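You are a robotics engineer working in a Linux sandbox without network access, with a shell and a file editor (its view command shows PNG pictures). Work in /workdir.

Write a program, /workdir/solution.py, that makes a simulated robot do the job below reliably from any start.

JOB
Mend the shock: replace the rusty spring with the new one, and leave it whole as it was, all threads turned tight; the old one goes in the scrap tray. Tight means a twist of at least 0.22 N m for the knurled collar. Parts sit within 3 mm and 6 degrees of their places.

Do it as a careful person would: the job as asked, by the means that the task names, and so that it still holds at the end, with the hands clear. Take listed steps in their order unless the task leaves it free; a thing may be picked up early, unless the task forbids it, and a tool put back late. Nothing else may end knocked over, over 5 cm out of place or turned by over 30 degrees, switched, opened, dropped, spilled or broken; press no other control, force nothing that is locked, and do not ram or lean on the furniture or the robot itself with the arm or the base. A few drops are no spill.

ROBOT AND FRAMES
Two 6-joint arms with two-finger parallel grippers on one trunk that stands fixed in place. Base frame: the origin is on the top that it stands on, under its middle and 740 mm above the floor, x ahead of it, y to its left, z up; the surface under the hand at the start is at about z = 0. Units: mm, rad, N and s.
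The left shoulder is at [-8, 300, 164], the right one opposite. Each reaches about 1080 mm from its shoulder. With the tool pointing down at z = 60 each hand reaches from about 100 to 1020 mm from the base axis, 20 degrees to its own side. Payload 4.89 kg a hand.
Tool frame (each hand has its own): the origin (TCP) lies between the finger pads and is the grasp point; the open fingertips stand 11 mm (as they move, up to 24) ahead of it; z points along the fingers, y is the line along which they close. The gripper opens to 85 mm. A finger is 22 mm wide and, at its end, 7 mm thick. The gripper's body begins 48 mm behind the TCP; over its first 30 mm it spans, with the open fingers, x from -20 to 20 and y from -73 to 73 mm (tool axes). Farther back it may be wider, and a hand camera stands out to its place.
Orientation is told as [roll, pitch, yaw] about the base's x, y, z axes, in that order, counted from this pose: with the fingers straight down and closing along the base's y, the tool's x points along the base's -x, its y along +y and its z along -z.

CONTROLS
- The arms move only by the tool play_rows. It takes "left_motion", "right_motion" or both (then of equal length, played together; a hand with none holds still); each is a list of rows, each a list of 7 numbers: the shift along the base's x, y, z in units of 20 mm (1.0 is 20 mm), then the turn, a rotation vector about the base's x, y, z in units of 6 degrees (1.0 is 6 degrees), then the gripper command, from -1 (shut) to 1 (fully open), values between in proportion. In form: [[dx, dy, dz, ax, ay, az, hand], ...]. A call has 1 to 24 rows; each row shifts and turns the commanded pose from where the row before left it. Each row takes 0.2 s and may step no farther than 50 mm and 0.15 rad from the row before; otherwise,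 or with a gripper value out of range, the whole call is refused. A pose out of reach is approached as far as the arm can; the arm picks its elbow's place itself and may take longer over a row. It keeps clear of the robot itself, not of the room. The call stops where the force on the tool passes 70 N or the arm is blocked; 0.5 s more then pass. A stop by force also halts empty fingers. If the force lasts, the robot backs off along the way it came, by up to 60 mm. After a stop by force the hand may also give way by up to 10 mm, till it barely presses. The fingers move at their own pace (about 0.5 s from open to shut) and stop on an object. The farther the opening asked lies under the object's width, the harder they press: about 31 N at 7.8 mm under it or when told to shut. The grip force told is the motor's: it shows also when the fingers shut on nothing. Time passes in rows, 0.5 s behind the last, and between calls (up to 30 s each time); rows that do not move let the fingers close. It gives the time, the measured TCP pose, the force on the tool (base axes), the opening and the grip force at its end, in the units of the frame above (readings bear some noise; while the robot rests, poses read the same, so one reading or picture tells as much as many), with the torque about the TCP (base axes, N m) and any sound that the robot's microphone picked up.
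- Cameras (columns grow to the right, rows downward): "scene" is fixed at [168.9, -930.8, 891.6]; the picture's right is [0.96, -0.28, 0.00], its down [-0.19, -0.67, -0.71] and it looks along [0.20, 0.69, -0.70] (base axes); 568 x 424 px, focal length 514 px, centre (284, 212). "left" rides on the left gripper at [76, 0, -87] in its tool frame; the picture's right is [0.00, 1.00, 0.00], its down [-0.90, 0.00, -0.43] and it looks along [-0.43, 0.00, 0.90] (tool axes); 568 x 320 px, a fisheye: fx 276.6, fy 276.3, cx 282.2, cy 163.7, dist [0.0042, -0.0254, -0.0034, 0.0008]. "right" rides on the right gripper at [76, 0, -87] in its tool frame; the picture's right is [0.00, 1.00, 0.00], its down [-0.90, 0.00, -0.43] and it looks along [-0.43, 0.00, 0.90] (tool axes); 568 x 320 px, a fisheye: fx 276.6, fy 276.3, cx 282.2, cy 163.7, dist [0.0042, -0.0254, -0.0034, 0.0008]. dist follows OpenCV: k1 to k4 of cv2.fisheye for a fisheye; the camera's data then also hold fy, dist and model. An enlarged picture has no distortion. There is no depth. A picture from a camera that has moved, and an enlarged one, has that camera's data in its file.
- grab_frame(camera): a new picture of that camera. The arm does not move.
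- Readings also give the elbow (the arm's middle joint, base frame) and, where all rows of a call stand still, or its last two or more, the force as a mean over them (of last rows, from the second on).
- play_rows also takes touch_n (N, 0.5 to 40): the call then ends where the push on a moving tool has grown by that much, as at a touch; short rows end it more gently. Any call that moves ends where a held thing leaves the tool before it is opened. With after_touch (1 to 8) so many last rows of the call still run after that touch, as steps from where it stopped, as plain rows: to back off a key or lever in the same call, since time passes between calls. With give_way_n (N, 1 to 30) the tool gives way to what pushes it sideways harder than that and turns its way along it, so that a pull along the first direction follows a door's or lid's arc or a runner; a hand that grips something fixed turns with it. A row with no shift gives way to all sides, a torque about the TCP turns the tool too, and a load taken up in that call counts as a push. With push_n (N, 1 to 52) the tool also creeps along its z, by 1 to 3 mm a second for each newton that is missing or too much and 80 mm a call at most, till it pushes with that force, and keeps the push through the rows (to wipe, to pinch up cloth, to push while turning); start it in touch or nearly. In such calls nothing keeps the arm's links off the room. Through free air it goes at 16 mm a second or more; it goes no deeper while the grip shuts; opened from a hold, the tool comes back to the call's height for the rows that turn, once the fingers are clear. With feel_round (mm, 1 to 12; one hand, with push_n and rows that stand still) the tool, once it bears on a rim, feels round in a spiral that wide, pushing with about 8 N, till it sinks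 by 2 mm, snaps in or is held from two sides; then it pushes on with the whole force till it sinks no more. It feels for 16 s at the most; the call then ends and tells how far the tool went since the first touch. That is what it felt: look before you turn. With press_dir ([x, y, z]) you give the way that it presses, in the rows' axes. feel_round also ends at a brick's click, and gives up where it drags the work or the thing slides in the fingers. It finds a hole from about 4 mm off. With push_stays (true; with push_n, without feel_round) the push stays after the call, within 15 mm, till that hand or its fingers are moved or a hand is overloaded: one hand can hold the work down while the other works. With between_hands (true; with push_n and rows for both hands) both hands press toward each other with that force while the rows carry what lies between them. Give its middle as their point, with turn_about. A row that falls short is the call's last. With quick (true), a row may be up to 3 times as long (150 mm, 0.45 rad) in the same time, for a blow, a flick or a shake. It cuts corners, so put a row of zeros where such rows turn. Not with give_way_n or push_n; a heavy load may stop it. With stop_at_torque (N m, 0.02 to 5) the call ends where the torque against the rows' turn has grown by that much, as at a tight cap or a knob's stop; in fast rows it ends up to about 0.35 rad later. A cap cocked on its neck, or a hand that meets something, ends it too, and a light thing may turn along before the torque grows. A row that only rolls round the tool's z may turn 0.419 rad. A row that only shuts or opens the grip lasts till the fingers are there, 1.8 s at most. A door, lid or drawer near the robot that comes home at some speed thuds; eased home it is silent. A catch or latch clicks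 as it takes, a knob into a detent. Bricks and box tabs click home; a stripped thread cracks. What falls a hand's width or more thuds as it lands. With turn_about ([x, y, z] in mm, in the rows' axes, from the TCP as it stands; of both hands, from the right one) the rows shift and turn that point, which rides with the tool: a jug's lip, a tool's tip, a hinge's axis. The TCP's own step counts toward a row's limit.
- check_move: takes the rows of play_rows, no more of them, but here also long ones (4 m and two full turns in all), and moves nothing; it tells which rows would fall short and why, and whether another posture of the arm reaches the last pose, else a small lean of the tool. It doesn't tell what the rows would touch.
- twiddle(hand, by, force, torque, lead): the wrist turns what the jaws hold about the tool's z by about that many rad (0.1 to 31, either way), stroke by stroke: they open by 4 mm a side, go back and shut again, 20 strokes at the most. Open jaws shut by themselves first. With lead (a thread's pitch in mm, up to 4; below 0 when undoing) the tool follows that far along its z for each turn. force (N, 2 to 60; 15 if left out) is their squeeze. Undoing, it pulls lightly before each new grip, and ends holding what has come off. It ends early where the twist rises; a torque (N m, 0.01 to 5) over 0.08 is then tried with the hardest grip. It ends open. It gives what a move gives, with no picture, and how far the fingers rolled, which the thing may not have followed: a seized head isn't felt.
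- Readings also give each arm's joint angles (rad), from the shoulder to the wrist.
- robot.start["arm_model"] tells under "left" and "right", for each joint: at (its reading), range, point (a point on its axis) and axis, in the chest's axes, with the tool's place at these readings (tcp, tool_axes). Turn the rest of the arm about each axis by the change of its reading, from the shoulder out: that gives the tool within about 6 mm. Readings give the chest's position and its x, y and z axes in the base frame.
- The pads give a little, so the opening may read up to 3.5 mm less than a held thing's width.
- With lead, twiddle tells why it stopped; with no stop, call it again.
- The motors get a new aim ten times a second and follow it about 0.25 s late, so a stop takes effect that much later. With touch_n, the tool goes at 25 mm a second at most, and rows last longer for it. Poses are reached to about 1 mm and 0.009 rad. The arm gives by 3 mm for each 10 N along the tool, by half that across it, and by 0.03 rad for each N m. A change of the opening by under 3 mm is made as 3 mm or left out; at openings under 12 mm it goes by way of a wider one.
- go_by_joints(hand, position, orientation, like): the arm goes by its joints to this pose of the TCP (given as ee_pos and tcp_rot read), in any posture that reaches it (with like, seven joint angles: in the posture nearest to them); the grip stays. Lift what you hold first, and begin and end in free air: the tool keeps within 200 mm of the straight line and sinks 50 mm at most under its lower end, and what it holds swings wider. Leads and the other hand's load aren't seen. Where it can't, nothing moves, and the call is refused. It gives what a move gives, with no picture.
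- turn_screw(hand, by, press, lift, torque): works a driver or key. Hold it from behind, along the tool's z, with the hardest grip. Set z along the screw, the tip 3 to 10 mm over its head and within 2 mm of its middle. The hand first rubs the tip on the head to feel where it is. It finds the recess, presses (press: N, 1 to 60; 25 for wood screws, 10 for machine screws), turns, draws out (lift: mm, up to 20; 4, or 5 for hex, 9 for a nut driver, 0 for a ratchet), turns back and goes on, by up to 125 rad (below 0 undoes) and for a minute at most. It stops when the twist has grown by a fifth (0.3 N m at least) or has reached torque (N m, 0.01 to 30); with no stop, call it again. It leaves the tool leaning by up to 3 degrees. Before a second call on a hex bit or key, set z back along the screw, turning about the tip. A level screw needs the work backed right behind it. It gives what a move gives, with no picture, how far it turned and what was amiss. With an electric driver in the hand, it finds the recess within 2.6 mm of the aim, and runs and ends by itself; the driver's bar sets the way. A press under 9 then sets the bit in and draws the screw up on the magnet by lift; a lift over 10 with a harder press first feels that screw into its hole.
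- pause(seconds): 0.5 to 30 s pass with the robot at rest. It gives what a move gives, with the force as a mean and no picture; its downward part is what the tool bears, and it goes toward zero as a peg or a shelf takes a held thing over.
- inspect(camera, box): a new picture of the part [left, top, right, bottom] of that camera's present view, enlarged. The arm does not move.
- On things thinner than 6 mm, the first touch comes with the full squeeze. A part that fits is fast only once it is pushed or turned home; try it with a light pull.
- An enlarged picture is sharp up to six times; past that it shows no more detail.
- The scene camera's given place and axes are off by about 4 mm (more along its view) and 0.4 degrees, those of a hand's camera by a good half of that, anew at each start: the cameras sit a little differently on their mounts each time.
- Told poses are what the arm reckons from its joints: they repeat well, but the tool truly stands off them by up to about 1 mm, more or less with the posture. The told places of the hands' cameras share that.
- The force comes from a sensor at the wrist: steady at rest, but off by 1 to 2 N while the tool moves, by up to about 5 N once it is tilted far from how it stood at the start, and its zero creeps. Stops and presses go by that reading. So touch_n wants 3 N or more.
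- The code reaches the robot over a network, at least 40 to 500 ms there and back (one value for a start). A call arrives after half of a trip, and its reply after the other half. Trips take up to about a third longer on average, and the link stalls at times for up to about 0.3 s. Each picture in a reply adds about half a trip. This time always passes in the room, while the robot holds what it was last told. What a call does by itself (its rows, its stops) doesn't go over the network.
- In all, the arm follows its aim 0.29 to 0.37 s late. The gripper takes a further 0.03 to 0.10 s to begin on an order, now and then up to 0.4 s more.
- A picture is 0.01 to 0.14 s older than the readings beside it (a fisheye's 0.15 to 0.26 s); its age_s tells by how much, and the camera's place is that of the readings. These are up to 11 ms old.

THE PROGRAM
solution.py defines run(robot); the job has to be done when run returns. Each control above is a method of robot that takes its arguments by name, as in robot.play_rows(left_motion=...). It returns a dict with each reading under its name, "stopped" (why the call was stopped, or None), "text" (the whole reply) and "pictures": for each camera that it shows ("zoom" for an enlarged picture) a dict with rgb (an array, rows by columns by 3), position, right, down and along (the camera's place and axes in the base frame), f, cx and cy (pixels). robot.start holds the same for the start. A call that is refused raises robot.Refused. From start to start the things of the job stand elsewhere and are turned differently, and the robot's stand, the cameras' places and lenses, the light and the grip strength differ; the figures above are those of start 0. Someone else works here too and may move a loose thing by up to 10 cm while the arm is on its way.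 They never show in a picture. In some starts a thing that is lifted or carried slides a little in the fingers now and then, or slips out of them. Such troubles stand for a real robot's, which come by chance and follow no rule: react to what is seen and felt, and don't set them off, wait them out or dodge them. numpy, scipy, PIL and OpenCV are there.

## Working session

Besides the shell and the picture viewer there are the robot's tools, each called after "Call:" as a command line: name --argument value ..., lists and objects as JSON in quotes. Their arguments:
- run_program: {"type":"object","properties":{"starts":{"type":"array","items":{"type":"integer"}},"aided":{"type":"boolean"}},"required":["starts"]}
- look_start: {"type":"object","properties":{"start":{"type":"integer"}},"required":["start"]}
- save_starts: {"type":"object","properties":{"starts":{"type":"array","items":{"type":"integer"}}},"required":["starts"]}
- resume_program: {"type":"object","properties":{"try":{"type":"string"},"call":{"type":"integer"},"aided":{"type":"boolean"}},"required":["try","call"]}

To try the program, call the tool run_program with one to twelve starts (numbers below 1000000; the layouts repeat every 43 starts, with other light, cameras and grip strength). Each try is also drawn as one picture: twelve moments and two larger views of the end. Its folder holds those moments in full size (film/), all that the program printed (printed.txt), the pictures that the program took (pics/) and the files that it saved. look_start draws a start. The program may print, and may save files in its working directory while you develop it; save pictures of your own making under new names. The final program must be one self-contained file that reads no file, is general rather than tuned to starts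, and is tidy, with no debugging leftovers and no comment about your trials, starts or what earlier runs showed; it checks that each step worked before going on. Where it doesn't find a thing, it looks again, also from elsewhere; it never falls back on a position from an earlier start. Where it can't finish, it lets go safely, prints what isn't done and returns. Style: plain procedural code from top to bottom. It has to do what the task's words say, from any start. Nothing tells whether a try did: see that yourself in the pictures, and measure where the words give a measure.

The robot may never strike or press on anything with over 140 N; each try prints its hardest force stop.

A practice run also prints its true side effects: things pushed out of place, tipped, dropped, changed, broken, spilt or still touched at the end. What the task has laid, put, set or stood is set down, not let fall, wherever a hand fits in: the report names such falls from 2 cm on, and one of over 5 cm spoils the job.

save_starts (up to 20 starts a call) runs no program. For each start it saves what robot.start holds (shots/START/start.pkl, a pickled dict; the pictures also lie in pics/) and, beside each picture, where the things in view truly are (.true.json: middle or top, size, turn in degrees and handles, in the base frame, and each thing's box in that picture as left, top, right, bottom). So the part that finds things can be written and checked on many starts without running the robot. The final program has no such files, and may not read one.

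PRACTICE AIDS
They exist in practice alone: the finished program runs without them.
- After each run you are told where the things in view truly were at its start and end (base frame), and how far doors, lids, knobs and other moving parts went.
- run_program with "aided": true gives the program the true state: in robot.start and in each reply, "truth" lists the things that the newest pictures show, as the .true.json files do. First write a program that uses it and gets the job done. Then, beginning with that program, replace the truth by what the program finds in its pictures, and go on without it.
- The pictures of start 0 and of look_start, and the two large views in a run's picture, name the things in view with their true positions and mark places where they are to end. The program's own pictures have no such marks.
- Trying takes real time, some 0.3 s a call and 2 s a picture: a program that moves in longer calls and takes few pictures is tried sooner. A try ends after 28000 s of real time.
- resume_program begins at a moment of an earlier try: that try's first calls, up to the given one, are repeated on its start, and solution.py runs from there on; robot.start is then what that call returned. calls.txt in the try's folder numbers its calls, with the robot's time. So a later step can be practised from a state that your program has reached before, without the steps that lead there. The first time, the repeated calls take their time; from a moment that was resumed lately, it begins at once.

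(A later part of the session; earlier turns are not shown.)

```bash
cd /workdir && cat src/a_head.py
```

```text
"""Mend the shock: swap its rusty spring for the new one.

The two eye bushes, the knurled collar and the nylon washer come off and are laid on free spots
of the bench. The rusty spring is stood in the scrap tray, the new one goes on, and the other
parts go back in reverse order. The left hand does the work; the right one only fetches what the
left cannot reach. Lengths are in mm, angles in rad, forces in N.
"""
import cv2
import numpy as np
from scipy.optimize import least_squares
from scipy.spatial.transform import Rotation

X, Y, Z = np.eye(3)
DOWN = np.diag([-1.0, 1.0, -1.0])
SIDE = {'left': 1, 'right': -1}
MAIN = 'left'

# Tubes (axis, from, to, outer radius, inner radius) that make up each shape, about its own middle.
# The middle of a bush is that of its thick part; the middle of the shock is that of its eye.
SHAPES = {
    'collar': [(2, -5.4, 5.4, 25.4, 16.3)],
    'washer': [(2, -4.0, 4.0, 24.9, 16.4)],
    'bush': [(2, -7.3, 7.3, 9.2, 2.9), (2, 7.3, 12.9, 5.7, 2.9)],
    'shock': [(1, -6.5, 6.5, 11.0, 6.0), (1, 6.5, 21.3, 9.2, 2.9), (1, -21.3, -6.5, 9.2, 2.9),
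              (2, -34.8, -24.0, 25.4, 16.3), (2, -43.6, -35.4, 24.9, 16.4), (2, -45.0, -24.0, 15.4, 0.0)],
    'body': [(1, -6.5, 6.5, 11.0, 0.0), (2, -20.0, -10.0, 10.0, 0.0), (2, -140.0, -20.0, 15.0, 0.0)],
}
SPRING_LENGTH, COIL_RADIUS, WIRE_RADIUS, COIL_TURNS = 94.0, 20.8, 3.35, 6.48
EYE_HEIGHT, TRAY_FLOOR, PLATE_TOP = 195.0, 4.0, 8.0
PLATE_CORNERS = np.array([[45.0, 59, 0], [-45, 59, 0], [-45, -59, 0], [45, -59, 0]])
BUSH_OFFSET, BUSHES_WIDTH = 13.9, 43.0
THREAD_LEAD = 1.5 / (2 * np.pi)
THREAD_ANGLE = 38.2
TIGHT_TORQUE = 0.4

# For each part: its shape and colour, its width in the jaws, the opening to pass over it, how far its
# middle lies ahead of the TCP when held, and the height of its middle on the bench and on the shock.
BUSH = dict(shape='bush', colour=None, width=18.7, opening=36, ahead=17.0, on_bench=9.3, on_shock=EYE_HEIGHT)
SPRING = dict(shape='spring', width=48.8, opening=68, ahead=58.0, on_bench=47.5, on_shock=103.6)
PARTS = {
    'first bush': dict(BUSH, side=1),
    'second bush': dict(BUSH, side=-1),
    'collar': dict(shape='collar', colour='blue', width=49.6, opening=64, ahead=17.7, on_bench=5.7, on_shock=165.7),
    'washer': dict(shape='washer', colour=None, width=50.0, opening=64, ahead=19.0, on_bench=4.3, on_shock=155.6),
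    'rusty spring': dict(SPRING, colour='rust'),
    'new spring': dict(SPRING, colour='red'),
}
BUSHES, RINGS = ('first bush', 'second bush'), ('collar', 'washer')

# Hue range in degrees and least saturation.
COLOURS = {'red': (-14, 11, 0.5), 'rust': (11, 33, 0.42), 'yellow': (33, 62, 0.55), 'blue': (-150, -118, 0.35)}

# The arm's links, the wrist's offset to the side, and the TCP's heights when it crosses the bench.
UPPER_ARM, FOREARM, WRIST_BEND, WRIST_TO_TCP, WRIST_OFFSET = 425.0, 392.0, 100.0, 242.0, 134.0
LOW, HIGH = 255.0, 345.0

state = {}


class Trouble(Exception):
    """A step did not work out."""


def unit(v):
    return v / np.maximum(np.linalg.norm(v, axis=-1, keepdims=True), 1e-9)


def rotation(vector):
    return Rotation.from_rotvec(vector).as_matrix()


def rotation_vector(matrix):
    return Rotation.from_matrix(matrix).as_rotvec()


def wrap(angle):
    return (angle + np.pi) % (2 * np.pi) - np.pi


def level(angle):
    return np.array([np.cos(angle), np.sin(angle), 0.0])


def all_round(count=24):
    return np.arange(count) * 2 * np.pi / count


def bearing(vector):
    return np.arctan2(vector[1], vector[0])


def at_height(point, z):
    return np.array([point[0], point[1], z], float)


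def apart(a, b):
    return np.hypot(a[..., 0] - b[..., 0], a[..., 1] - b[..., 1])


def facing(yaw, pitch=0.0):
    """The tool's axes with the fingers down, then pitched, then yawed."""
    return rotation(yaw * Z) @ rotation(pitch * Y) @ DOWN


def yaw_of(turn):
    return bearing(turn[:, 1]) - np.pi / 2


def on_side(way):
    """The axes of a part that lies with its own axis pointing this way."""
    return rotation(bearing(way) * Z) @ rotation(np.pi / 2 * Y)


def upright(turn):
    return bool(abs(turn[2, 2]) > 0.7)


def right_way_up(name, turn):
    """Whether the part's axis points as it does on the shock: level for a bush, upright for the others."""
    return upright(turn) != (name in BUSHES)


# ---------------------------------------------------------------- moving the arms

def command(control, **arguments):
    try:
        reply = getattr(state['robot'], control)(**arguments)
    except state['robot'].Refused as refusal:
        raise Trouble(f'{control} was refused: {refusal}')
    if control not in ('grab_frame', 'inspect'):
        state['reply'] = reply
    return reply


def tcp(hand):
    return np.array(state['reply'][hand + '_ee_pos'], float)


def tool_axes(hand):
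    return Rotation.from_euler('xyz', state['reply'][hand + '_tcp_rot']).as_matrix() @ DOWN


def force(hand):
    return np.array(state['reply'][hand + '_wrist_force'], float)


def jaw_gap(hand):
    return state['reply'][hand + '_grip_width']


def aim(hand):
    return state['aim'][hand][0]


def middle_yaw(hand, place, turn=DOWN):
    """The direction of the arm's plane, and so the yaw at which the last joint is in mid range."""
    out = place - WRIST_TO_TCP * turn[:, 2] - state['foot'][hand]
    return bearing(out) + SIDE[hand] * np.arcsin(min(WRIST_OFFSET / np.hypot(out[0], out[1]), 1.0))


def wrist_roll(hand, place, turn):
    return wrap(yaw_of(turn) - middle_yaw(hand, place, turn))


def swing_to(hand, place, turn):
    """The change of yaw from the present aim to this pose, the way round that the wrist allows."""
    before, after = (middle_yaw(hand, *pose) + wrist_roll(hand, *pose) for pose in (state['aim'][hand], (place, turn)))
    return after - before


def forget(name):
    if state['lies'].get(name) is not None:
        state['last seen'][name] = state['lies'][name][0]
    state['lies'][name] = None


def play(hand, poses, rest=0, **options):
    """Lead the hand through the poses. True if a touch or a twist that was asked for stopped it."""
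    poses = [state['aim'][hand]] + poses + poses[-1:] * rest
    grip = float(np.clip(state['opening'][hand] / 42.5 - 1, -1, 1))
    rows = [[float(v) for v in np.r_[(b[0] - a[0]) / 20, rotation_vector(b[1] @ a[1].T) / np.radians(6), grip]]
            for a, b in zip(poses, poses[1:])]
    for first in range(0, len(rows), 24):
        stopped = command('play_rows', **{hand + '_motion': rows[first:first + 24]}, **options)['stopped']
        state['aim'][hand] = poses[min(first + 24, len(rows))]
        short = 'out of reach' in state['reply']['text']
        if stopped or short:
            way = unit(poses[-1][0] - poses[0][0])
            if stopped and 'as was asked' in stopped and way.any():
                state['aim'][hand] = (poses[0][0] + way * (way @ (tcp(hand) - poses[0][0])), poses[-1][1])
            else:
                state['aim'][hand] = (tcp(hand), tool_axes(hand))
            break
    name = state['held'][hand]
    if name and jaw_gap(hand) < PARTS[name]['width'] - 7:
        state['held'][hand], state['last seen'][name] = None, tcp(hand)
        state['fallen'].add(name)
        raise Trouble(f'the {name} slipped out of the fingers')
    if stopped and 'asked' not in stopped:
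        raise Trouble(f'the {hand} hand was stopped: {stopped}')
    if short:
        raise Trouble(f'the {hand} hand fell short of its aim')
    return bool(stopped)


def path(hand, place, turn, step, bow=0.0):
    """Poses from the present aim to this one: the TCP goes in a straight line, or with a bow of 1 the wrist does."""
    place0, turn0 = state['aim'][hand]
    swing = swing_to(hand, place, turn)
    lean = rotation_vector(rotation(-swing * Z) @ turn @ turn0.T)
    angle = abs(swing) + np.linalg.norm(lean)
    length = np.linalg.norm(place - place0) + 1.5 * bow * WRIST_TO_TCP * angle
    count = int(np.ceil(max(length / step, angle / 0.14, 1)))
    poses = []
    for t in np.linspace(0, 1, count + 1)[1:]:
        now = rotation(t * swing * Z) @ rotation(t * lean) @ turn0
        bulge = at_height((now - turn0 - t * (turn - turn0))[:, 2], 0)
        poses.append((place0 + t * (place - place0) + bow * WRIST_TO_TCP * bulge, now))
    return poses


def go(hand, place, turn=None, step=40.0, **options):
    """Move in a straight line."""
    return play(hand, path(hand, place, state['aim'][hand][1] if turn is None else turn, step), **options)


def spin(hand, angle, rise=0.0, rate=0.4, **options):
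    """Roll the tool about its own axis, anticlockwise as seen from above."""
    place, turn = state['aim'][hand]
    up = -turn[:, 2]
    return play(hand, [(place + t * rise * up, rotation(t * angle * up) @ turn)
                       for t in np.linspace(0, 1, int(abs(angle) / rate) + 2)[1:]], **options)


def settle(hand, place, turn):
    """Go to a pose in free air and work off what the arm's friction leaves over."""
    go(hand, place, turn)
    for _ in range(3):
        twist = rotation_vector(tool_axes(hand) @ turn.T)
        if np.abs(tcp(hand) - place).max() < 0.8 and np.linalg.norm(twist) < 0.012:
            break
        state['aim'][hand] = (place + 0.7 * (tcp(hand) - place), rotation(0.6 * twist) @ turn)
        go(hand, place, turn)


def jaws(hand, opening):
    state['opening'][hand] = opening
    play(hand, [state['aim'][hand]])


def travel(hand, place, turn, feel=False):
    """Go up, across above everything on the bench, and down; if asked, feeling for a touch on the way down."""
    name, (place0, turn0) = state['held'][hand], state['aim'][hand]
    leaning = max(turn[2, 2], turn0[2, 2]) > -0.97
    hemmed_in = state['open'][bench_cell(np.linspace(place0, place, 8))].min() < 130
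    height = HIGH if leaning or hemmed_in or (name and PARTS[name]['shape'] == 'spring') else LOW
    if apart(place0, place) < 25 and np.linalg.norm(rotation_vector(turn @ turn0.T)) < 0.2 and not feel:
        height = max(place[2], place0[2])
    if place0[2] < height - 1:
        go(hand, at_height(place0, height))
    swing = swing_to(hand, aim(hand), turn)
    if not name and apart(place0, place) < 25 and abs(swing) > 0.5 and turn0[2, 2] < -0.9999:
        spin(hand, swing)
    paths = [path(hand, at_height(place, max(height, place[2])), turn, 40.0, bow) for bow in (0.0, 1.0)]
    play(hand, min(paths, key=lambda poses: np.mean([arm_balls(hand, *pose) is None for pose in poses])))
    if height > place[2] + 0.01 and (go(hand, place, step=5, touch_n=8) if feel else go(hand, place, step=25)):
        raise Trouble(f'the {hand} hand met something on its way down')


def stand_by(hand, y):
    """Hold the hand high over the bench, with its camera looking down."""
    travel(hand, np.array([330.0, y, 450.0]), facing(0, 0.3))


def take_turn(hand):
    """Put this hand to work; the other arm first folds up over its own foot, out of the way."""
    for other in state['at work'] - {hand}:
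        stand_by(other, 150 * SIDE[other])
        go(other, np.array([220.0, 70 * SIDE[other], 960.0]), facing(-SIDE[other] * np.pi / 4, -1.4))
        state['at work'].discard(other)
    if hand not in state['at work']:
        state['at work'].add(hand)
        go(hand, np.array([330.0, 150 * SIDE[hand], 450.0]), facing(0, 0.3))
    return hand
```

```bash
cd /workdir && cat src/b_vision.py
```

```text
# ---------------------------------------------------------------- pictures

def picture(hand, raw):
    """A hand camera's picture, with the camera's place corrected by its measured mounting error."""
    axes = np.array([raw['right'], raw['down'], raw['along']], float)
    return dict(rgb=np.asarray(raw['rgb'], np.float32), axes=axes,
                eye=np.array(raw['position'], float) + state['mount'][hand] @ axes,
                f=np.array([raw['f'], raw.get('fy', raw['f'])], float),
                c=np.array([raw['cx'], raw['cy']], float), dist=raw.get('dist'))


def project(pic, points):
    q = (np.asarray(points, float) - pic['eye']) @ pic['axes'].T
    if pic['dist'] is None:
        return q[..., :2] / np.maximum(q[..., 2:], 1.0) * pic['f'] + pic['c'] - 0.5
    off = np.maximum(np.hypot(q[..., 0], q[..., 1]), 1e-9)
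    angle = np.minimum(np.arctan2(off, q[..., 2]), 1.5)
    bent = angle * np.polyval(list(pic['dist'])[::-1] + [1.0], angle ** 2)
    return q[..., :2] * (bent / off)[..., None] * pic['f'] + pic['c'] - 0.5


def wide_view(hand):
    return picture(hand, command('grab_frame', camera=hand)['pictures'][hand])


def close_view(hand, target, half):
    """An enlarged picture of what lies within half of the target."""
    lens, turn = state['lens'][hand], tool_axes(hand)
    camera = dict(lens, eye=tcp(hand) + turn @ lens['eye'], axes=lens['axes'] @ turn.T)
    size = np.array(lens['rgb'].shape[1::-1])
    span = int(np.clip(half * lens['f'][0] / np.linalg.norm(target - camera['eye']), 40, size[1] // 2 - 1))
    u, v = (int(c) for c in np.clip(project(camera, target), span, size - span))
    reply = command('inspect', camera=hand, box=[u - span, v - span, u + span, v + span])
    return picture(hand, reply['pictures']['zoom'])


def balanced(pic):
    """The picture in hue, saturation and value, with the bench's grey as white."""
    if 'hsv' not in pic:
        rgb = cv2.GaussianBlur(pic['rgb'], (0, 0), 0.8)
        pixels = rgb[::3, ::3].reshape(-1, 3)
        grey = pixels[(pixels.min(1) > 0.7 * pixels.max(1)) & (pixels.max(1) > 45)]
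        white = np.median(grey, axis=0) if len(grey) > 300 else np.full(3, 120.0)
        pic['hsv'] = cv2.cvtColor((rgb / white).astype(np.float32), cv2.COLOR_RGB2HSV)
    return pic['hsv']


def colour_mask(pic, colour):
    low, high, saturation = COLOURS[colour]
    hsv = balanced(pic)
    hue = (hsv[..., 0] + 180) % 360 - 180
    return ((hue > low) & (hue < high) & (hsv[..., 1] > saturation) & (hsv[..., 2] > 0.14)).astype(np.float32)


def sample(image, uv, outside=0.0):
    flat = uv.reshape(-1, 2).astype(np.float32)
    block = np.resize(flat, (len(flat) // 1024 + 1, 1024, 2))
    got = cv2.remap(image, block, None, cv2.INTER_LINEAR, borderValue=(outside,) * 3)
    return got.reshape((-1,) + image.shape[2:])[:len(flat)].reshape(uv.shape[:-1] + image.shape[2:])


def in_frame(pic, uv, margin=3):
    height, width = pic['rgb'].shape[:2]
    return np.all((uv > margin) & (uv < np.array([width, height]) - 1 - margin), axis=-1)


# ---------------------------------------------------------------- outlines of the parts

def hidden_by(tubes, points, eye, depths):
    """Which points have one of the tubes in front of them, at one of these depths toward the eye."""
    rays = points[:, None] + unit(eye - points)[:, None] * depths[:, None]
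    hidden = np.zeros(len(points), bool)
    for axis, low, high, outer, inner in tubes:
        along = rays[..., axis]
        off = np.sqrt(np.maximum((rays ** 2).sum(-1) - along ** 2, 0))
        hidden |= ((along > low - 0.05) & (along < high + 0.05) & (off < outer - 0.1) & (off > inner + 0.1)).any(1)
    return hidden


def tube_outline(tubes, eye):
    """Visible rim and contour points of a set of tubes, with their tangents, as seen from eye."""
    points, tangents = [], []
    for axis, low, high, outer, inner in tubes:
        w, u, v = np.roll(np.eye(3), -axis, axis=0)
        for radius in (outer, inner)[:1 + (inner > 0)]:
            a = np.linspace(0, 2 * np.pi, int(12 + 2 * radius), endpoint=False)[:, None]
            for end in (low, high):
                points.append(end * w + radius * (np.cos(a) * u + np.sin(a) * v))
                tangents.append(np.cos(a) * v - np.sin(a) * u)
        off = np.hypot(eye @ u, eye @ v)
        if off > 1.2 * outer:
            along = np.linspace(low + 1, high - 1, int((high - low) / 2))[:, None]
            for a in np.arctan2(eye @ v, eye @ u) + np.array([-1, 1]) * np.arccos(outer / off):
                points.append(along * w + outer * (np.cos(a) * u + np.sin(a) * v))
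                tangents.append(np.tile(w, (len(along), 1)))
    points, tangents = np.vstack(points), np.vstack(tangents)
    hidden = hidden_by(tubes, points, eye, np.r_[0.7:6:0.7, 6:60:1.5])
    return points[~hidden], tangents[~hidden]


def coil(turn):
    """The middle of the spring's wire, so many turns below its upper end."""
    drop = np.interp(turn, [0, 1, COIL_TURNS - 1, COIL_TURNS], [0, 7.2, SPRING_LENGTH - 7.2, SPRING_LENGTH])
    a = -2 * np.pi * turn
    return np.stack([COIL_RADIUS * np.cos(a), COIL_RADIUS * np.sin(a), SPRING_LENGTH / 2 - drop], -1)


def coil_outline(eye):
    """Visible contour points of the spring's wire, whose ends are ground flat, with their tangents."""
    turn = np.tile(np.arange(0.02, COIL_TURNS, 1 / 36), 2)
    middle, tangents = coil(turn), unit(coil(turn + 0.001) - coil(turn))
    side = WIRE_RADIUS * unit(np.cross(tangents, eye - middle)) * np.repeat([1, -1], len(turn) // 2)[:, None]
    points = middle + side
    ground = np.abs(points[:, 2]) > SPRING_LENGTH / 2
    outward = unit(middle * [1, 1, 0])
    depth = np.sign(middle[:, 2]) * SPRING_LENGTH / 2 - middle[:, 2]
    half = np.sign((side * outward).sum(1)) * np.sqrt(np.maximum(WIRE_RADIUS ** 2 - depth ** 2, 0))
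    points[ground] = (middle + half[:, None] * outward + depth[:, None] * Z)[ground]
    to_wire = coil(np.arange(0, COIL_TURNS, 1 / 60))[None] - points[:, None]
    ahead = np.einsum('pwk,pk->pw', to_wire, unit(eye - points))
    hidden = ((ahead > 1) & ((to_wire ** 2).sum(-1) - ahead ** 2 < (WIRE_RADIUS - 0.25) ** 2)).any(1)
    hidden &= ~(ground & (points[:, 2] * (eye[2] - points[:, 2]) > 0))
    return points[~hidden], tangents[~hidden]


def in_sight(pic, points):
    """Which points are not behind the shock's body, if the picture is one of the shock."""
    if 'shock' not in pic:
        return np.ones(len(points), bool)
    origin, axes = pic['shock']
    return ~hidden_by(SHAPES['body'], (points - origin) @ axes, (pic['eye'] - origin) @ axes, np.r_[3:120:4.0])


def outline(pic, shape, place, turn):
    """The edges that a part in this pose shows: points in the base frame, pixels and pixel normals."""
    eye = (pic['eye'] - place) @ turn
    points, tangents = coil_outline(eye) if shape == 'spring' else tube_outline(SHAPES[shape], eye)
    clear = in_sight(pic, place + points @ turn.T)
    points, tangents = place + points[clear] @ turn.T, tangents[clear] @ turn.T
    uv = project(pic, points)
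    along = unit(project(pic, points + 0.1 * tangents) - uv)
    return points, uv, np.stack([-along[:, 1], along[:, 0]], -1)


# ---------------------------------------------------------------- fitting outlines to a picture

def gradients(image, blur):
    image = cv2.GaussianBlur(image * (110 / max(float(np.median(image)), 30)), (0, 0), blur)
    return cv2.Sobel(image, cv2.CV_32F, 1, 0) / 8, cv2.Sobel(image, cv2.CV_32F, 0, 1) / 8


def edge_strength(gx, gy, nx, ny):
    across = np.sqrt(((gx * nx + gy * ny) ** 2).mean(-1))
    along = np.sqrt(((gy * nx - gx * ny) ** 2).mean(-1))
    return np.maximum(across - along, 0)


def refine(pic, shape, place, turn, shifts, spins, reach=3.0):
    """Pull a pose onto the picture's edges. Gives the pose and the share of the outline that is found."""
    if 'slopes' not in pic:
        pic['slopes'] = gradients(pic['rgb'], 1.2)
    scale = pic['f'][0] / np.linalg.norm(place - pic['eye'])
    share = 0.0
    for span in (reach, reach, reach * 0.6, 1.3, 1.0, 0.8, 0.7):
        points, uv, normals = outline(pic, shape, place, turn)
        seen = in_frame(pic, uv)
        if seen.sum() < max(20, 0.4 * len(seen)):
            return place, turn, 0.0
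        points, uv, normals = points[seen], uv[seen], normals[seen]
        width = max(span * scale, 2.0)
        steps = np.arange(-np.ceil(width), np.ceil(width) + 0.1, 0.5)
        across = uv[:, None] + normals[:, None] * steps[:, None]
        gx, gy = (sample(g, across) for g in pic['slopes'])
        strength = edge_strength(gx, gy, normals[:, 0, None, None], normals[:, 1, None, None])
        peak = (strength[:, 1:-1] >= strength[:, :-2]) & (strength[:, 1:-1] > strength[:, 2:])
        merit = peak * np.sqrt(strength[:, 1:-1]) * np.exp(-(steps[1:-1] / width) ** 2)
        best = merit.argmax(1) + 1
        found = strength[np.arange(len(best)), best] * (merit.max(1) > 0)
        miss, trust = steps[best], found ** 2 / (found ** 2 + 1.2 ** 2)
        moves = [np.tile(s, (len(points), 1)) for s in shifts] + [np.cross(s, points - place) / 25 for s in spins]
        slope = np.stack([((project(pic, points + 0.1 * m) - uv) * normals).sum(1) / 0.1 for m in moves], 1)
        change = np.zeros(len(moves))
        for _ in range(4):
            weight = trust / (1 + ((miss - slope @ change) / (0.45 * width)) ** 2)
            change = np.linalg.solve(slope.T * weight @ slope + scale ** 2 * 0.2 * np.eye(len(moves)),
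                                     slope.T * weight @ miss)
        share = float(np.mean(trust * (np.abs(miss - slope @ change) < max(0.5 * scale, 1.2))))
        place = place + change[:len(shifts)] @ np.array(shifts)
        if len(spins):
            turn = rotation(change[len(shifts):] @ np.array(spins) / 25) @ turn
    return place, turn, share


def edge_scores(pic, shape, poses, offsets, step):
    """For each pose and offset, how much of the outline lies on edges of the picture."""
    shrink = min(1.0, 1.5 * np.linalg.norm(poses[0][0] - pic['eye']) / (step * pic['f'][0]))
    gx, gy = gradients(cv2.resize(pic['rgb'], None, fx=shrink, fy=shrink, interpolation=cv2.INTER_AREA), 0.6)
    maps = np.array([edge_strength(gx, gy, np.cos(a), np.sin(a)) for a in np.arange(12) * np.pi / 12], np.float32)
    maps = np.pad(maps / (maps + 4), ((0, 0), (1, 1), (1, 1)))
    scores = []
    for place, turn in poses:
        points, _, normals = outline(pic, shape, place, turn)
        bins = np.round(np.arctan2(normals[:, 1], normals[:, 0]) * 12 / np.pi).astype(int) % 12
        every = max(1, len(points) // 90)
        uv = np.round((project(pic, points[::every] + offsets[:, None]) + 0.5) * shrink + 0.5).astype(int)
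        rows, columns = uv[..., 1].clip(0, maps.shape[1] - 1), uv[..., 0].clip(0, maps.shape[2] - 1)
        scores.append(maps[bins[::every], rows, columns].mean(1))
    return np.array(scores)


def search(pic, shape, poses, offsets, step):
    """The poses, each at its best offset, the likeliest first."""
    scores = edge_scores(pic, shape, poses, offsets, step)
    return [(poses[i][0] + offsets[scores[i].argmax()], poses[i][1]) for i in np.argsort(-scores.max(1))]


def lattice(first, second, reach, step):
    a, b = np.meshgrid(*[np.arange(-(reach // step), reach // step + 1) * step] * 2)
    near = np.hypot(a, b) <= reach + 0.01
    return a[near, None] * first + b[near, None] * second


def peaks(score, places, least, count, spacing=60):
    """The places of the highest scores, no two of them close together."""
    score, found = score.copy(), []
    while len(found) < count and score.max() > least:
        found.append(places[np.unravel_index(score.argmax(), score.shape)])
        score[apart(places, found[-1]) < spacing] = least
    return found


def best_fit(fits):
    return max(fits, key=lambda fit: fit[2])


def fit_wire_end(pic, place):
    """Refine an upright spring's pose. Its outline hardly tells how it is turned; the step at its wire's end does."""
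    fit = best_fit(refine(pic, 'spring', place, rotation(a * Z), [X, Y, Z], [Z], 2.0) for a in all_round(8))
    ways = np.array([level(a) for a in np.radians(np.arange(-2, 362))])
    ring = fit[0] + SPRING_LENGTH / 2 * Z + (COIL_RADIUS + np.linspace(-2.6, 2.6, 9))[:, None, None] * ways
    strip = np.log(sample(pic['rgb'], project(pic, ring))[..., 0] + 12)
    clear = cv2.erode(in_sight(pic, ring.reshape(-1, 3)).reshape(9, -1).astype(np.uint8), np.ones((5, 21)))
    step = np.abs(np.median((strip[:, :-4] + strip[:, 1:-3] - strip[:, 3:-1] - strip[:, 4:]) * clear[:, 2:-2], axis=0))
    ends = [(fit, 0.0)] + [(refine(pic, 'spring', fit[0], rotation(bearing(way) * Z), [X, Y, Z], []),
                            step[(ways[2:-2] @ way).argmax()]) for way in peaks(step, ways[2:-2], 0, 4, 0.3)]
    return max(ends, key=lambda end: end[0][2] + 0.4 * min(end[1], 0.5))[0]
```

```bash
cd /workdir && sed -n 1,300p src/c_find.py
```

```text
# ---------------------------------------------------------------- the bench as a whole

CELL = 4.0
BENCH = np.stack(np.meshgrid(np.arange(40, 860, CELL), np.arange(-620, 660, CELL), [0.0], indexing='ij'), -1)[:, :, 0]


def bench_cell(place):
    cell = np.round((place[..., :2] - BENCH[0, 0, :2]) / CELL).astype(int)
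    return cell[..., 0].clip(0, BENCH.shape[0] - 1), cell[..., 1].clip(0, BENCH.shape[1] - 1)


def colour_map(views, colour, heights):
    """For each view and bench cell, how much of the column above the cell shows this colour."""
    return np.array([np.mean([sample(colour_mask(pic, colour), project(pic, BENCH + z * Z)) for z in heights], axis=0)
                     for pic in views], np.float32)


def disc(radius):
    return cv2.getStructuringElement(cv2.MORPH_ELLIPSE, (2 * int(radius / CELL) + 1,) * 2)


def disc_mean(maps, radius):
    return np.array([cv2.filter2D(m, -1, disc(radius) / disc(radius).sum()) for m in maps])


def distance_to_edge(mask):
    return cv2.distanceTransform(mask.astype(np.uint8), cv2.DIST_L2, 5).clip(0, 500) * CELL


def agreed(maps):
    """What at least two of the views bear out."""
    return np.sqrt(np.maximum(np.sort(maps, axis=0)[-2:].prod(axis=0), 0))


def bare_bench(pic):
    """For each bench cell, how far around it this view shows nothing but plain grey."""
    hsv = balanced(pic)
    shade = np.log(cv2.GaussianBlur(hsv[..., 2], (0, 0), 0.8) + 0.1)
    slope = np.hypot(cv2.Sobel(shade, cv2.CV_32F, 1, 0), cv2.Sobel(shade, cv2.CV_32F, 0, 1)) / 8
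    plain = (slope < 0.045) & (hsv[..., 1] < 0.2) & (hsv[..., 2] > 0.35)
    plain = sample(cv2.erode(plain.astype(np.float32), np.ones((2, 2))), project(pic, BENCH)) > 0.5
    return distance_to_edge(np.pad(plain, 1))[1:-1, 1:-1]


def survey():
    """Take pictures of the bench from several places, other ones each time."""
    hand = take_turn(MAIN)
    stations = [[(330, 380), (330, 110), (300, -60), (330, -200)], [(440, 300), (240, 120), (440, -20), (240, -240)],
                [(330, 480), (440, 150), (220, 0), (400, -150)]][state['surveys'] % 3]
    state['surveys'] += 1
    state['views'] = []
    for x, y in stations:
        travel(hand, np.array([x, y, 450.0]), facing(0, 0.3))
        state['views'].append(wide_view(hand))


def map_bench():
    """Note where the bench is bare, and how far it is to anything unknown that may be tall."""
    bare = np.sort([bare_bench(pic) for pic in state['views']], axis=0)[-2]
    _, labels, sizes, _ = cv2.connectedComponentsWithStats((bare > 8).astype(np.uint8))
    state['bare'] = bare * (labels == 1 + sizes[1:, cv2.CC_STAT_AREA].argmax())
    unknown = distance_to_edge(state['bare'] < 16) > 16
    known = [(state['shock'], 110), (state['tray'][0], 135), (state['last seen']['new spring'], 90)]
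    for middle, radius in known + [(foot, 260) for foot in state['foot'].values()]:
        unknown &= apart(BENCH, middle) > radius
    state['open'] = distance_to_edge(cv2.morphologyEx(unknown.astype(np.uint8), cv2.MORPH_OPEN, disc(45)) == 0)


def shock_guesses():
    views = state['views']
    plate = agreed(disc_mean(colour_map(views, 'blue', [6]), 50))
    collar = agreed(disc_mean(colour_map(views, 'blue', [168]), 26))
    spring = agreed(disc_mean(colour_map(views, 'rust', [65, 85, 105, 125]), 18))
    return peaks(np.cbrt(plate * collar * spring), BENCH, 0.1, 3)


def colour_guesses(name):
    part, score = PARTS[name], np.zeros(BENCH.shape[:2])
    for heights in [[10, 30, 50, 70, 88], [12, 24, 36]] if part['shape'] == 'spring' else [[8]]:
        maps = colour_map(state['views'], part['colour'], heights)
        score = np.maximum(score, agreed(disc_mean(maps, 26)) - 0.7 * agreed(disc_mean(maps, 70)))
    return peaks(score, BENCH, 0.08, 4)


def tray_in(views):
    """The middle of the scrap tray and points along its rim, from the view that shows the rim best."""
    trays = []
    for yellow in colour_map(views, 'yellow', [30]):
        blobs = cv2.morphologyEx((yellow > 0.5).astype(np.uint8), cv2.MORPH_CLOSE, np.ones((3, 3)))
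        for contour in cv2.findContours(blobs, cv2.RETR_EXTERNAL, cv2.CHAIN_APPROX_SIMPLE)[0]:
            box = cv2.minAreaRect(contour)
            corners = BENCH[0, 0] + CELL * np.c_[cv2.boxPoints(box)[:, ::-1], np.zeros(4)]
            trays.append((np.abs(np.sort(box[1]) * CELL - [128, 158]).max(), corners.mean(0), border(corners, 32)))
    trays = [tray for tray in trays if tray[0] < 24]
    return min(trays, key=lambda tray: tray[0])[1:] if trays else None


# ---------------------------------------------------------------- choosing poses that leave room

def on_shock(place):
    return bool(place[2] > 75 and apart(place, state['shock']) < 32)


def border(corners, count):
    return np.linspace(corners, np.roll(corners, -1, axis=0), count, endpoint=False, axis=1).reshape(-1, 3)


def plate(scale=1.0):
    """The corners of the plate that the shock stands on."""
    return state['shock'] + scale * PLATE_CORNERS @ rotation(state['shock yaw'] * Z).T


def depth_in(rim, place):
    return cv2.pointPolygonTest(rim[:, :2].astype(np.float32), (float(place[0]), float(place[1])), True)


def floors(place, margin):
    """The heights of the surfaces that lie within this margin of the place, the one right under it first."""
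    depths = {PLATE_TOP: depth_in(plate(), place), TRAY_FLOOR: depth_in(state['tray'][1], place)}
    depths[0.0] = -max(depths.values())
    return sorted((height for height in depths if depths[height] >= -margin), key=depths.get, reverse=True)


def obstacles(but):
    """What is known to stand on the bench, as groups of upright cylinders: middles, radius, height."""
    things = [([state['shock']], 27.5, 207), (state['tray'][1], 6, 36), (border(plate(0.92), 14), 4.5, PLATE_TOP),
              (plate(0.8), 7, 13)]
    for name, pose in state['lies'].items():
        if name != but and pose is not None and not on_shock(pose[0]):
            (middle, turn), shape = pose, PARTS[name]['shape']
            length, radius = {'bush': (4, 11), 'spring': (47, 26)}.get(shape, (5, 26))
            top = middle[2] + (length + 2 if upright(turn) else radius)
            things.append(([middle + t * length * turn[:, 2] for t in (-1, 0, 1)], radius, top))
    return things


def arm_balls(hand, place, turn):
    """Balls (x, y, z, radius) that enclose the arm, from the shoulder out; None if the pose is out of reach."""
    shoulder, forward = state['foot'][hand], level(middle_yaw(hand, place, turn))
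    inward = SIDE[hand] * np.cross(forward, Z)
    wrist = place - WRIST_TO_TCP * turn[:, 2]
    bend = wrist - WRIST_BEND * unit(SIDE[hand] * np.cross(inward, turn[:, 2]))
    end = bend - WRIST_OFFSET * inward
    span = np.linalg.norm(end - shoulder)
    by_trunk = apart(np.linspace(place, wrist, 4), np.zeros(2)).min() < 125
    if not 200 < span < UPPER_ARM + FOREARM - 14 or apart(wrist, shoulder) < 190 or by_trunk:
        return None
    lift = (np.arctan2(end[2] - shoulder[2], (end - shoulder) @ forward)
            + np.arccos((UPPER_ARM ** 2 + span ** 2 - FOREARM ** 2) / (2 * UPPER_ARM * span)))
    elbow, aside = shoulder + UPPER_ARM * (np.cos(lift) * forward + np.sin(lift) * Z), 138 * inward
    links = [(shoulder, shoulder + aside, 86), (shoulder + aside, elbow + aside, 62), (elbow, end, 55),
             (end, bend, 70), (bend, wrist, 55), (wrist, place - 170 * turn[:, 2], 45)]
    return np.vstack([np.c_[np.linspace(a, b, 6), np.full(6, radius)] for a, b, radius in links])


def fingertip_reach(opening):
    return np.interp(opening, [19, 50, 65, 85], [24.4, 21.0, 17.7, 11.0])


def hand_points(opening):
    """Points on the outside of the hand, in the tool's axes; the first four are the fingertips' corners."""
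    half, tip = opening / 2, fingertip_reach(opening)
    sections = (11, 5, tip), (11, 12, -5), (14, 30, -30), (11, 1, -5), (14, 10, -30)
    fingers = [(x * width, y * (half + out), z) for width, out, z in sections for x in (-1, 1) for y in (-1, 1)]
    bars = [(-20, 73, -50), (20, 73, -50), (-42, 20, -100), (-25, 45, -100), (25, 45, -100), (-45, 15, -150),
            (55, 15, -65), (80, 25, -62), (102, 22, -75), (102, 22, -112)]
    return np.array(fingers + [(x, y, z) for x, width, z in bars for y in np.linspace(-width, width, 2 + width // 7)])


def crowding(hand, name, place, turn, opening, target=None):
    """How hemmed in the arm is in this pose: 0 in the clear, 25 at a touch.

    It is infinite out of reach, or where the hand would meet the shock or pinch the tray's rim.
    """
    closing = [hand_points(gap)[:4] for gap in np.linspace(min(opening, PARTS[name]['width']), opening, 3)[:2]]
    arm, points = arm_balls(hand, place, turn), place + np.vstack(closing + [hand_points(opening)]) @ turn.T
    if (arm is None or arm_balls(hand, at_height(place, max(place[2], HIGH)), turn) is None
            or abs(wrist_roll(hand, place, turn)) > 2.85 or points[12:, 2].min() < 5):
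        return np.inf
    balls = np.r_[np.c_[points, np.zeros(len(points))], arm]
    other = [([foot], 85, 250) for key, foot in state['foot'].items() if key != hand]
    sides = [(apart(balls[:, None], np.array(middles)).min(1) - radius, top)
             for middles, radius, top in obstacles(name) + other] + [(state['open'][bench_cell(balls)], 270)]
    gaps = []
    for beside, top in sides:
        above = balls[:, 2] - top
        gaps.append((np.where((beside > 0) & (above > 0), np.hypot(beside, above), np.maximum(beside, above))
                     - balls[:, 3]).min())
    if gaps[0] < 1.5 or gaps[1] < -1:
        return np.inf
    gaps = np.array(gaps + [(np.linalg.norm(points[:, None] - arm[:12, :3], axis=-1) - arm[:12, 3]).min()])
    weights = np.r_[1, 0.5, 0.2, 0.2, np.ones(len(gaps) - 4)]
    cost = weights @ np.maximum(25 - gaps, 0) ** 2 / 25 + 10 * np.maximum(-gaps, 0).sum()
    if target is not None:
        sight = np.linspace(place + turn @ state['lens'][hand]['eye'], target, 20)
        cost += 60 * np.any((apart(sight, state['shock']) < 45) & (sight[:, 2] < 215) & (sight[:, 2] > 50))
    return cost


def clearest(hands, name, options, opening, target=None):
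    """Of the options (place, turn, cost), the one that suits a hand best. One that failed before counts less."""
    def cost(choice):
        hand, place, turn, extra = choice
        under = place + np.array([[100, 0, 0], [0, 65, 0], [0, -65, 0]]) @ turn.T
        failed = sum(h == hand and np.linalg.norm(p - place) < 30 and np.trace(t.T @ turn) > 2.8
                     for h, p, t in state['failed'])
        return (crowding(hand, name, place, turn, opening, target) + extra + 25 * (hand != MAIN) + 30 * failed
                + 2 * abs(wrist_roll(hand, place, turn)) - np.minimum(state['bare'][bench_cell(under)], 25).sum() / 10)
    choices = [(hand, *option) for hand in hands for option in options]
    costs = [cost(choice) for choice in choices]
    if not choices or min(costs) > 200:
        raise Trouble(f'there is no room to work with the {name}')
    state['chosen'] = choices[int(np.argmin(costs))][:3]
    return state['chosen']


def room_at(places, name):
    """How far it is from these places to anything else; tall things count as nearer."""
    room = state['open'][bench_cell(places)] - 40
    for middles, radius, top in obstacles(name):
        room = np.minimum(room, apart(places[..., None, :], np.array(middles)).min(-1) - radius - 45 * (top > 60))
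    return room


def free_spots(name):
    """Bare spots of the bench near the shock, from which the left hand can take the part again, with their costs."""
    room = np.min([room_at(BENCH, name), state['bare'] + 12, apart(BENCH, state['tray'][0]) - 60,
                   apart(BENCH, state['shock']) - 70], axis=0)
    reach = apart(BENCH, state['foot'][MAIN])
    merit = (np.minimum(room, 78) - 0.08 * apart(BENCH, state['shock']) - np.maximum(190 - BENCH[..., 0], 0)
             - np.maximum(reach - 660, 0) - np.maximum(310 - reach, 0)
             - np.maximum(310 - apart(BENCH, state['foot']['right']), 0))
    spots = []
    for spot in peaks(np.where(room > 42, merit, -50), BENCH, -50, 10, 50):
        place = spot + (PARTS[name]['on_bench'] + PARTS[name]['ahead']) * Z
        retake = min(crowding(MAIN, name, place, facing(yaw), PARTS[name]['opening']) for yaw in all_round(6))
        spots.append((spot, merit.max() - merit[bench_cell(spot)] + min(4 * retake, 80)))
    return spots


# ---------------------------------------------------------------- finding the shock, the tray and the parts

def fit_shock(pic, guess, yaws, reach):
    poses = [(guess, rotation(yaw * Z)) for yaw in yaws]
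    return best_fit(refine(pic, 'shock', place, turn, [X, Y, Z], [Z])
                    for place, turn in search(pic, 'shock', poses, lattice(X, Y, reach, 2.0), 2.0)[:3])


def measure_shock(guess):
    """Look at the shock's top from four sides. That gives its place and the camera's mounting error."""
    hand = take_turn(MAIN)
    travel(hand, at_height(guess, 300), facing(middle_yaw(hand, guess)))
    guess = at_height(guess, EYE_HEIGHT)
    place, turn, share = fit_shock(close_view(hand, guess - 15 * Z, 62), guess, all_round()[:12], 28)
    if share < 0.5:
        return False
    place, yaw = at_height(place, EYE_HEIGHT), bearing(turn[:, 0])
    equations = [np.c_[np.zeros((3, 3)), 0.1 * np.eye(3)], [[0, 0, 2, 0, 0, 0]]]
    places, turns = [np.zeros(3), [2 * EYE_HEIGHT]], []
    for angle in np.array([-0.75, -0.25, 0.25, 0.75]) * np.pi:
        travel(hand, at_height(place, LOW), facing(middle_yaw(hand, place) + angle))
        pic = close_view(hand, place - 15 * Z, 40)
        seen, turn, share = fit_shock(pic, place, [yaw], 8)
        if share > 0.55:
            equations.append(np.c_[np.eye(3), -pic['axes'].T])
            places.append(seen)
            turns.append(wrap(bearing(turn[:, 0]) - yaw))
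    if len(turns) < 3:
        return False
    solved = np.linalg.lstsq(np.vstack(equations), np.concatenate(places), rcond=None)[0]
    state['shock'], state['mount'][hand] = solved[:3], state['mount'][hand] + solved[3:]
    state['shock yaw'] = wrap(2 * (yaw + np.median(turns))) / 2
    return True


def bush_way(name):
    """The direction from the eye out along this bush."""
    return PARTS[name]['side'] * level(state['shock yaw'] + np.pi / 2)


def seat(name):
    """The pose of the part when it is in its place on the shock."""
    if name in BUSHES:
        return state['shock'] + BUSH_OFFSET * bush_way(name), on_side(-bush_way(name))
    return at_height(state['shock'], PARTS[name]['on_shock']), np.eye(3)


def find_tray():
    """Look at the tray from above, following it if it has been moved."""
    hand = take_turn(MAIN)
    for _ in range(4):
        travel(hand, at_height(state['tray'][0], HIGH), facing(middle_yaw(hand, state['tray'][0])))
        tray = tray_in([wide_view(hand)])
        if tray is None:
            survey()
            tray = tray_in(state['views']) or state['tray']
        elif apart(tray[0], state['tray'][0]) < 25:
            state['tray'] = tray
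```

```bash
cd /workdir && sed -n 301,570p src/c_find.py
```

```text
            return tray[0]
        state['tray'] = tray
    raise Trouble('the scrap tray was not found')


def stances(name, under):
    """The ways in which the part may rest on this point of a surface, in groups, the likeliest first."""
    part = PARTS[name]
    lying = [on_side(level(yaw)) for yaw in all_round()]
    if part['shape'] == 'bush':
        return [[(under + part['on_bench'] * Z, turn) for turn in lying],
                [(under + 7.5 * Z, np.eye(3)), (under + 13.2 * Z, DOWN)]]
    phases = [rotation(phase * Z) for phase in all_round(12 if part['shape'] == 'spring' else 1)]
    others = [(under + part['width'] / 2 * Z, turn @ phase) for turn in lying[:12] for phase in phases[::2]]
    if part['shape'] != 'spring':
        others += [(under + (part['on_bench'] * np.cos(tilt) + 25 * np.sin(tilt)) * Z, rotation(tilt * level(yaw)))
                   for tilt, count in ((0.3, 6), (0.7, 10), (1.15, 14)) for yaw in all_round(count)]
    return [[(under + part['on_bench'] * Z, phase) for phase in phases], others]


def fit_leaning(pic, name, guess, slope):
    """Fit a spring at any tilt, as when it leans on something: first its hull to its patch of colour, then its wire."""
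    mask = cv2.morphologyEx(colour_mask(pic, PARTS[name]['colour']).astype(np.uint8), cv2.MORPH_OPEN, np.ones((7, 7)))
    count, labels, sizes, _ = cv2.connectedComponentsWithStats(cv2.morphologyEx(mask, cv2.MORPH_CLOSE, np.ones((9, 9))))
    if count < 2:
        return guess, np.eye(3), 0.0
    pixels = np.argwhere(labels == 1 + sizes[1:, cv2.CC_STAT_AREA].argmax())[:, ::-1]
    ways = np.array([level(a)[:2] for a in all_round(36)])
    outermost = pixels[(pixels @ ways.T).argmax(0)]
    ways, outermost = ways[in_frame(pic, outermost)], outermost[in_frame(pic, outermost)]
    hull = np.array([radius * level(a) + side * z * Z for a in all_round(36) for side in (-1, 1)
                     for radius, z in ((23.3, SPRING_LENGTH / 2), (24.1, SPRING_LENGTH / 2 - 5))])

    def attitude(p):
        return on_side(level(p[3] / 40)) @ rotation(-p[4] / 40 * Y)

    def miss(p):
        return np.r_[(project(pic, p[:3] + hull @ attitude(p).T) @ ways.T).max(0) - (outermost * ways).sum(1),
                     (p[:3] - guess) / 30]

    found = min((least_squares(miss, [*guess, 40 * yaw, 40 * slope], loss='soft_l1', f_scale=2, max_nfev=25)
                 for yaw in all_round(6)), key=lambda fit: fit.cost).x
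    if np.linalg.norm(found[:3] - guess) > 110:
        return guess, np.eye(3), 0.0
    return best_fit(refine(pic, 'spring', found[:3], attitude(found) @ rotation(phase * Z), [X, Y, Z], [X, Y, Z])
                    for phase in all_round(12))


def looks_like(pic, name, place, turn):
    """Whether the part's surface in this pose has the part's colour, or none if it is grey."""
    part = PARTS[name]
    around = np.array([level(a) for a in all_round()])
    if part['shape'] == 'spring':
        surface = coil(np.arange(0, COIL_TURNS, 0.05))
    elif part['shape'] == 'bush':
        surface = 6 * around
    else:
        surface = 21 * around + 4 * np.sign((pic['eye'] - place) @ turn[:, 2]) * Z
    uv = project(pic, place + surface @ turn.T)
    uv = uv[in_frame(pic, uv)]
    if len(uv) < 10:
        return False
    if part['colour']:
        return sample(colour_mask(pic, part['colour']), uv).mean() > 0.45
    return np.median(sample(balanced(pic), uv)[:, 1]) < 0.33


def is_smooth(pic, place, turn):
    """Whether the picture shows no sharp edges within a bush's outline, as print or a drawing would."""
    uv = outline(pic, 'bush', place, turn)[1]
    inner = (uv[::7, None] + uv[::5]).reshape(-1, 2) / 2
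    margin = max(1.3 * pic['f'][0] / np.linalg.norm(place - pic['eye']), 3)
    inner = inner[apart(inner[:, None], uv).min(1) > margin]
    if len(inner) < 10:
        return True
    gx, gy = (sample(slope, inner) for slope in pic['slopes'])
    return np.percentile(np.sqrt((gx ** 2 + gy ** 2).mean(-1)), 90) < 14


def fit_resting(pic, name, guess, reach):
    """The best pose of the part on the bench that the picture shows, with the share of its outline found."""
    shape, best = PARTS[name]['shape'], (guess, np.eye(3), 0.0)
    step, count = {'bush': (1.25, 12), 'spring': (2.5, 4)}.get(shape, (2.0, 4))
    if shape == 'spring':
        best = fit_leaning(pic, name, at_height(guess, 40), 0.5)
    heights = floors(guess, 0 if shape == 'spring' else reach)
    for groups in zip(*[stances(name, at_height(guess, height)) for height in heights]):
        if best[2] > (0.65 if shape == 'spring' else 0.78):
            break
        for poses in groups:
            for place, turn in search(pic, shape, poses, lattice(X, Y, reach, step), step)[:count]:
                spins = ([] if upright(turn) else [Z]) + ([turn[:, 2]] if shape == 'spring' else [])
                fit = refine(pic, shape, place, turn, [X, Y], spins)
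                if fit[2] < 0.8:
                    raised = refine(pic, shape, fit[0], fit[1], [X, Y, Z], [X, Y, Z], 4.0)
                    if raised[2] > fit[2] + 0.1 and -4 < raised[0][2] - place[2] < 20:
                        fit = raised
                floating = shape == 'bush' and not -3 < fit[0][2] - floors(fit[0], 0)[0] - 9.3 < 7
                if (fit[2] > best[2] and not floating and looks_like(pic, name, *fit[:2])
                        and (shape != 'bush' or is_smooth(pic, *fit[:2]))):
                    best = fit
    if shape == 'spring' and best[2] > 0.4 and abs(best[1][2, 2]) > 0.998:
        best = fit_wire_end(pic, best[0])
    return best


def edgewise(name, pose, eye):
    """Whether the part is a ring that shows this eye only its edge, which any straight strip resembles."""
    return name in RINGS and abs(unit(pose[0] - eye) @ pose[1][:, 2]) < 0.45


def look_for(name, guess, reach, expected=True):
    """Hover over the guess and measure the part's pose; None if it is not there.

    One good picture will do where the part is expected; otherwise two from different sides have to agree.
    """
    spring, yaws, fits, fit = PARTS[name]['shape'] == 'spring', [], [], (at_height(guess, 0), np.eye(3))
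    for look in range(5):
        target, height = at_height(guess, 45 if spring else 10), 165 if spring else 125
        options = [(place, turn, rise / 8 + 40 * abs(pitch) + 40 * sum(abs(wrap(yaw - y)) < 1.0 for y in yaws)
                    + 90 * edgewise(name, fit, place + turn @ state['lens'][MAIN]['eye']))
                   for yaw in all_round(12) for pitch in (0, 0.5, -0.5) for turn in [facing(yaw, pitch)]
                   for rise in (0, 115) for place in [target - (height + rise - target[2]) * turn[:, 2]]]
        hand, place, turn = clearest(SIDE, name, options, 85 + reach, target)
        take_turn(hand)
        state['opening'][hand] = 85
        travel(hand, place, turn)
        pic = close_view(hand, target, reach + (50 if spring else 28))
        fit = fit_resting(pic, name, guess, reach)
        if fit[2] < 0.42 or (look and edgewise(name, fit, pic['eye'])):
            break
        if apart(fit[0], guess) < 12 and not edgewise(name, fit, pic['eye']):
            if expected and fit[2] > (0.68 if spring else 0.76) and (spring or right_way_up(name, fit[1])):
                return fit[:2]
            for other, yaw in zip(fits, yaws):
                if (np.linalg.norm(other[0] - fit[0]) < 4.5 and abs(other[1][:, 2] @ fit[1][:, 2]) > 0.98
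                        and abs(wrap(yaw - yaw_of(turn))) > 0.9 and other[2] + fit[2] > (1.0 if spring else 1.2)):
                    return best_fit([other, fit])[:2]
            fits.append(fit)
            yaws.append(yaw_of(turn))
        guess, reach = fit[0], 10
    if fits and best_fit(fits)[2] > (0.5 if spring else 0.7 if expected else 0.85):
        return best_fit(fits)[:2]
    return None


def fit_on_shock(pic, name):
    """The best pose of the part on the shock: in line with its seat or, for a ring, cocked on the shoulder."""
    shape, (middle, attitude) = PARTS[name]['shape'], seat(name)
    poses = [(middle, rotation(phase * Z) @ attitude) for phase in all_round(12 if shape == 'spring' else 1)]
    offsets = np.arange(-2, 8)[:, None] * bush_way(name) if name in BUSHES else np.arange(-2, 36)[:, None] * Z
    fits = [refine(pic, shape, *pose, [X, Y, Z], []) for pose in search(pic, shape, poses, offsets, 1.5)[:3]]
    if shape == 'spring':
        return fit_wire_end(pic, best_fit(fits)[0])
    if name in RINGS and best_fit(fits)[2] < 0.62:
        poses = [(at_height(middle, z), rotation(tilt * level(yaw))) for z in (160, 167, 174, 181, 188)
                 for tilt, count in ((0.2, 6), (0.42, 10), (0.65, 12)) for yaw in all_round(count)]
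        fits += [refine(pic, shape, *pose, [X, Y, Z], [X, Y])
                 for pose in search(pic, shape, poses, lattice(X, Y, 8, 2.0), 2.0)[:6]]
    return best_fit(fits)


def look_on_shock(name):
    """The pose of the part if it is on the shock, in its place or a little way out of it; else None."""
    hand, middle = take_turn(MAIN), seat(name)[0]
    yaw = bearing(-bush_way(name)) if name in BUSHES else state['shock yaw']
    for extra in (0.0, 0.6):
        state['opening'][hand] = 85
        roll = np.clip(wrist_roll(hand, middle, facing(yaw + extra)), -2.8, 2.8)
        travel(hand, at_height(middle, LOW), facing(middle_yaw(hand, middle) + roll))
        pic = close_view(hand, at_height(middle, max(middle[2], 155)), 28 if name in BUSHES else 52)
        pic['shock'] = state['shock'], rotation(state['shock yaw'] * Z)
        place, turn, share = fit_on_shock(pic, name)
        if share > 0.5 and looks_like(pic, name, place, turn):
            return place, turn
    return None


def look_for_perched(name):
    """The pose of a spring that has caught on the shock's top, seen from well above it; else None."""
    hand = take_turn(MAIN)
    for roll in (0.0, 1.5):
        state['opening'][hand] = 85
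        travel(hand, at_height(state['shock'], HIGH), facing(middle_yaw(hand, state['shock']) + roll))
        pic = close_view(hand, state['shock'], 80)
        pic['shock'] = state['shock'], rotation(state['shock yaw'] * Z)
        place, turn, share = fit_leaning(pic, name, state['shock'], 1.3)
        if share > 0.5:
            return (place, turn) if on_shock(place) and place[2] > 130 else None
    return None


def patch_guesses(pic, name, patch):
    """The fits of the part to this picture of the bench, the best first."""
    shape, places, scores = PARTS[name]['shape'], [], []
    for middle in patch + 62 * np.array([X + Y, X - Y, Y - X, -X - Y]):
        offsets = lattice(X, Y, 90, 2.0)
        places.append(middle + offsets)
        usual, unusual = (edge_scores(pic, shape, poses, offsets, 2.0).max(0) for poses in stances(name, middle))
        scores.append(np.maximum(usual, 0.9 * unusual))
    places, scores = np.vstack(places), np.concatenate(scores)
    scores *= np.where(state['open'][bench_cell(places)] > 0, 1.0, 0.6) * (apart(places, np.zeros(2)) > 100)
    if shape == 'bush':
        scores *= sample(balanced(pic), project(pic, places + 12 * Z), 1.0)[:, 1] < 0.33
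    for other, pose in state['lies'].items():
        if other != name and pose is not None and not on_shock(pose[0]):
            scores[apart(places, pose[0]) < 16] = 0
    fits = [fit_resting(pic, name, place, 7) for place in peaks(scores, places, 0.2, 10, 20)]
    return [fit for fit in sorted(fits, key=lambda fit: -fit[2]) if fit[2] > 0.5]


def sweep_guesses(name):
    """Go over the bench patch by patch, the nearest first, and yield places that look like the part.

    Weak likenesses, and those that lie in what the bench held from the start, come last.
    """
    start, doubtful = at_height(state['last seen'][name], 0), []
    patches = [p for p in start + lattice(X, Y, 850, 170.0) if 30 < p[0] < 720 and abs(p[1]) < 620]
    yaw = (0.0, np.pi / 2, -np.pi / 2)[state['sweeps'] % 3]
    state['sweeps'] += 1
    for patch in sorted(patches, key=lambda p: apart(p, start)):
        hand = take_turn(MAIN)
        out = at_height(np.maximum(patch, [220, -600, 0]) - state['foot'][hand], 0)
        over = state['foot'][hand] + unit(out) * np.clip(np.linalg.norm(out), 300, 760)
        state['opening'][hand] = 85
        travel(hand, at_height(over, HIGH), facing(yaw))
        for place, turn, share in patch_guesses(close_view(hand, patch, 145), name, patch):
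            if state['open'][bench_cell(place)] > 0 and share > (0.5 if right_way_up(name, turn) else 0.7):
                yield place
            else:
                doubtful.append((share + 0.2 * right_way_up(name, turn), place))
    yield from (place for _, place in sorted(doubtful, key=lambda guess: -guess[0])[:6])


def sightings(name):
    """Look for the part where it was last seen, then on the shock, then all over the bench."""
    part, last = PARTS[name], state['last seen'][name]
    if last[2] < 75:
        yield look_for(name, last, 22)
    elif apart(last, state['shock']) < 60:
        yield (look_for_perched(name) if part['shape'] == 'spring' else None) or look_on_shock(name)
    for _ in range(2 if part['colour'] else 0):
        survey()
        for guess in sorted(colour_guesses(name), key=lambda guess: apart(guess, last) > 130):
            yield look_for(name, guess, 35, expected=part['shape'] == 'spring')
    if part['shape'] != 'spring':
        for guess in sweep_guesses(name):
            yield look_for(name, guess, 12, expected=False)


def find(name):
    """Measure where the part is now."""
    forget(name)
    for pose in sightings(name):
        if pose is not None:
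            state['lies'][name] = pose
            return pose
    raise Trouble(f'the {name} was not found')


def where(name):
    return state['lies'][name] or find(name)
```

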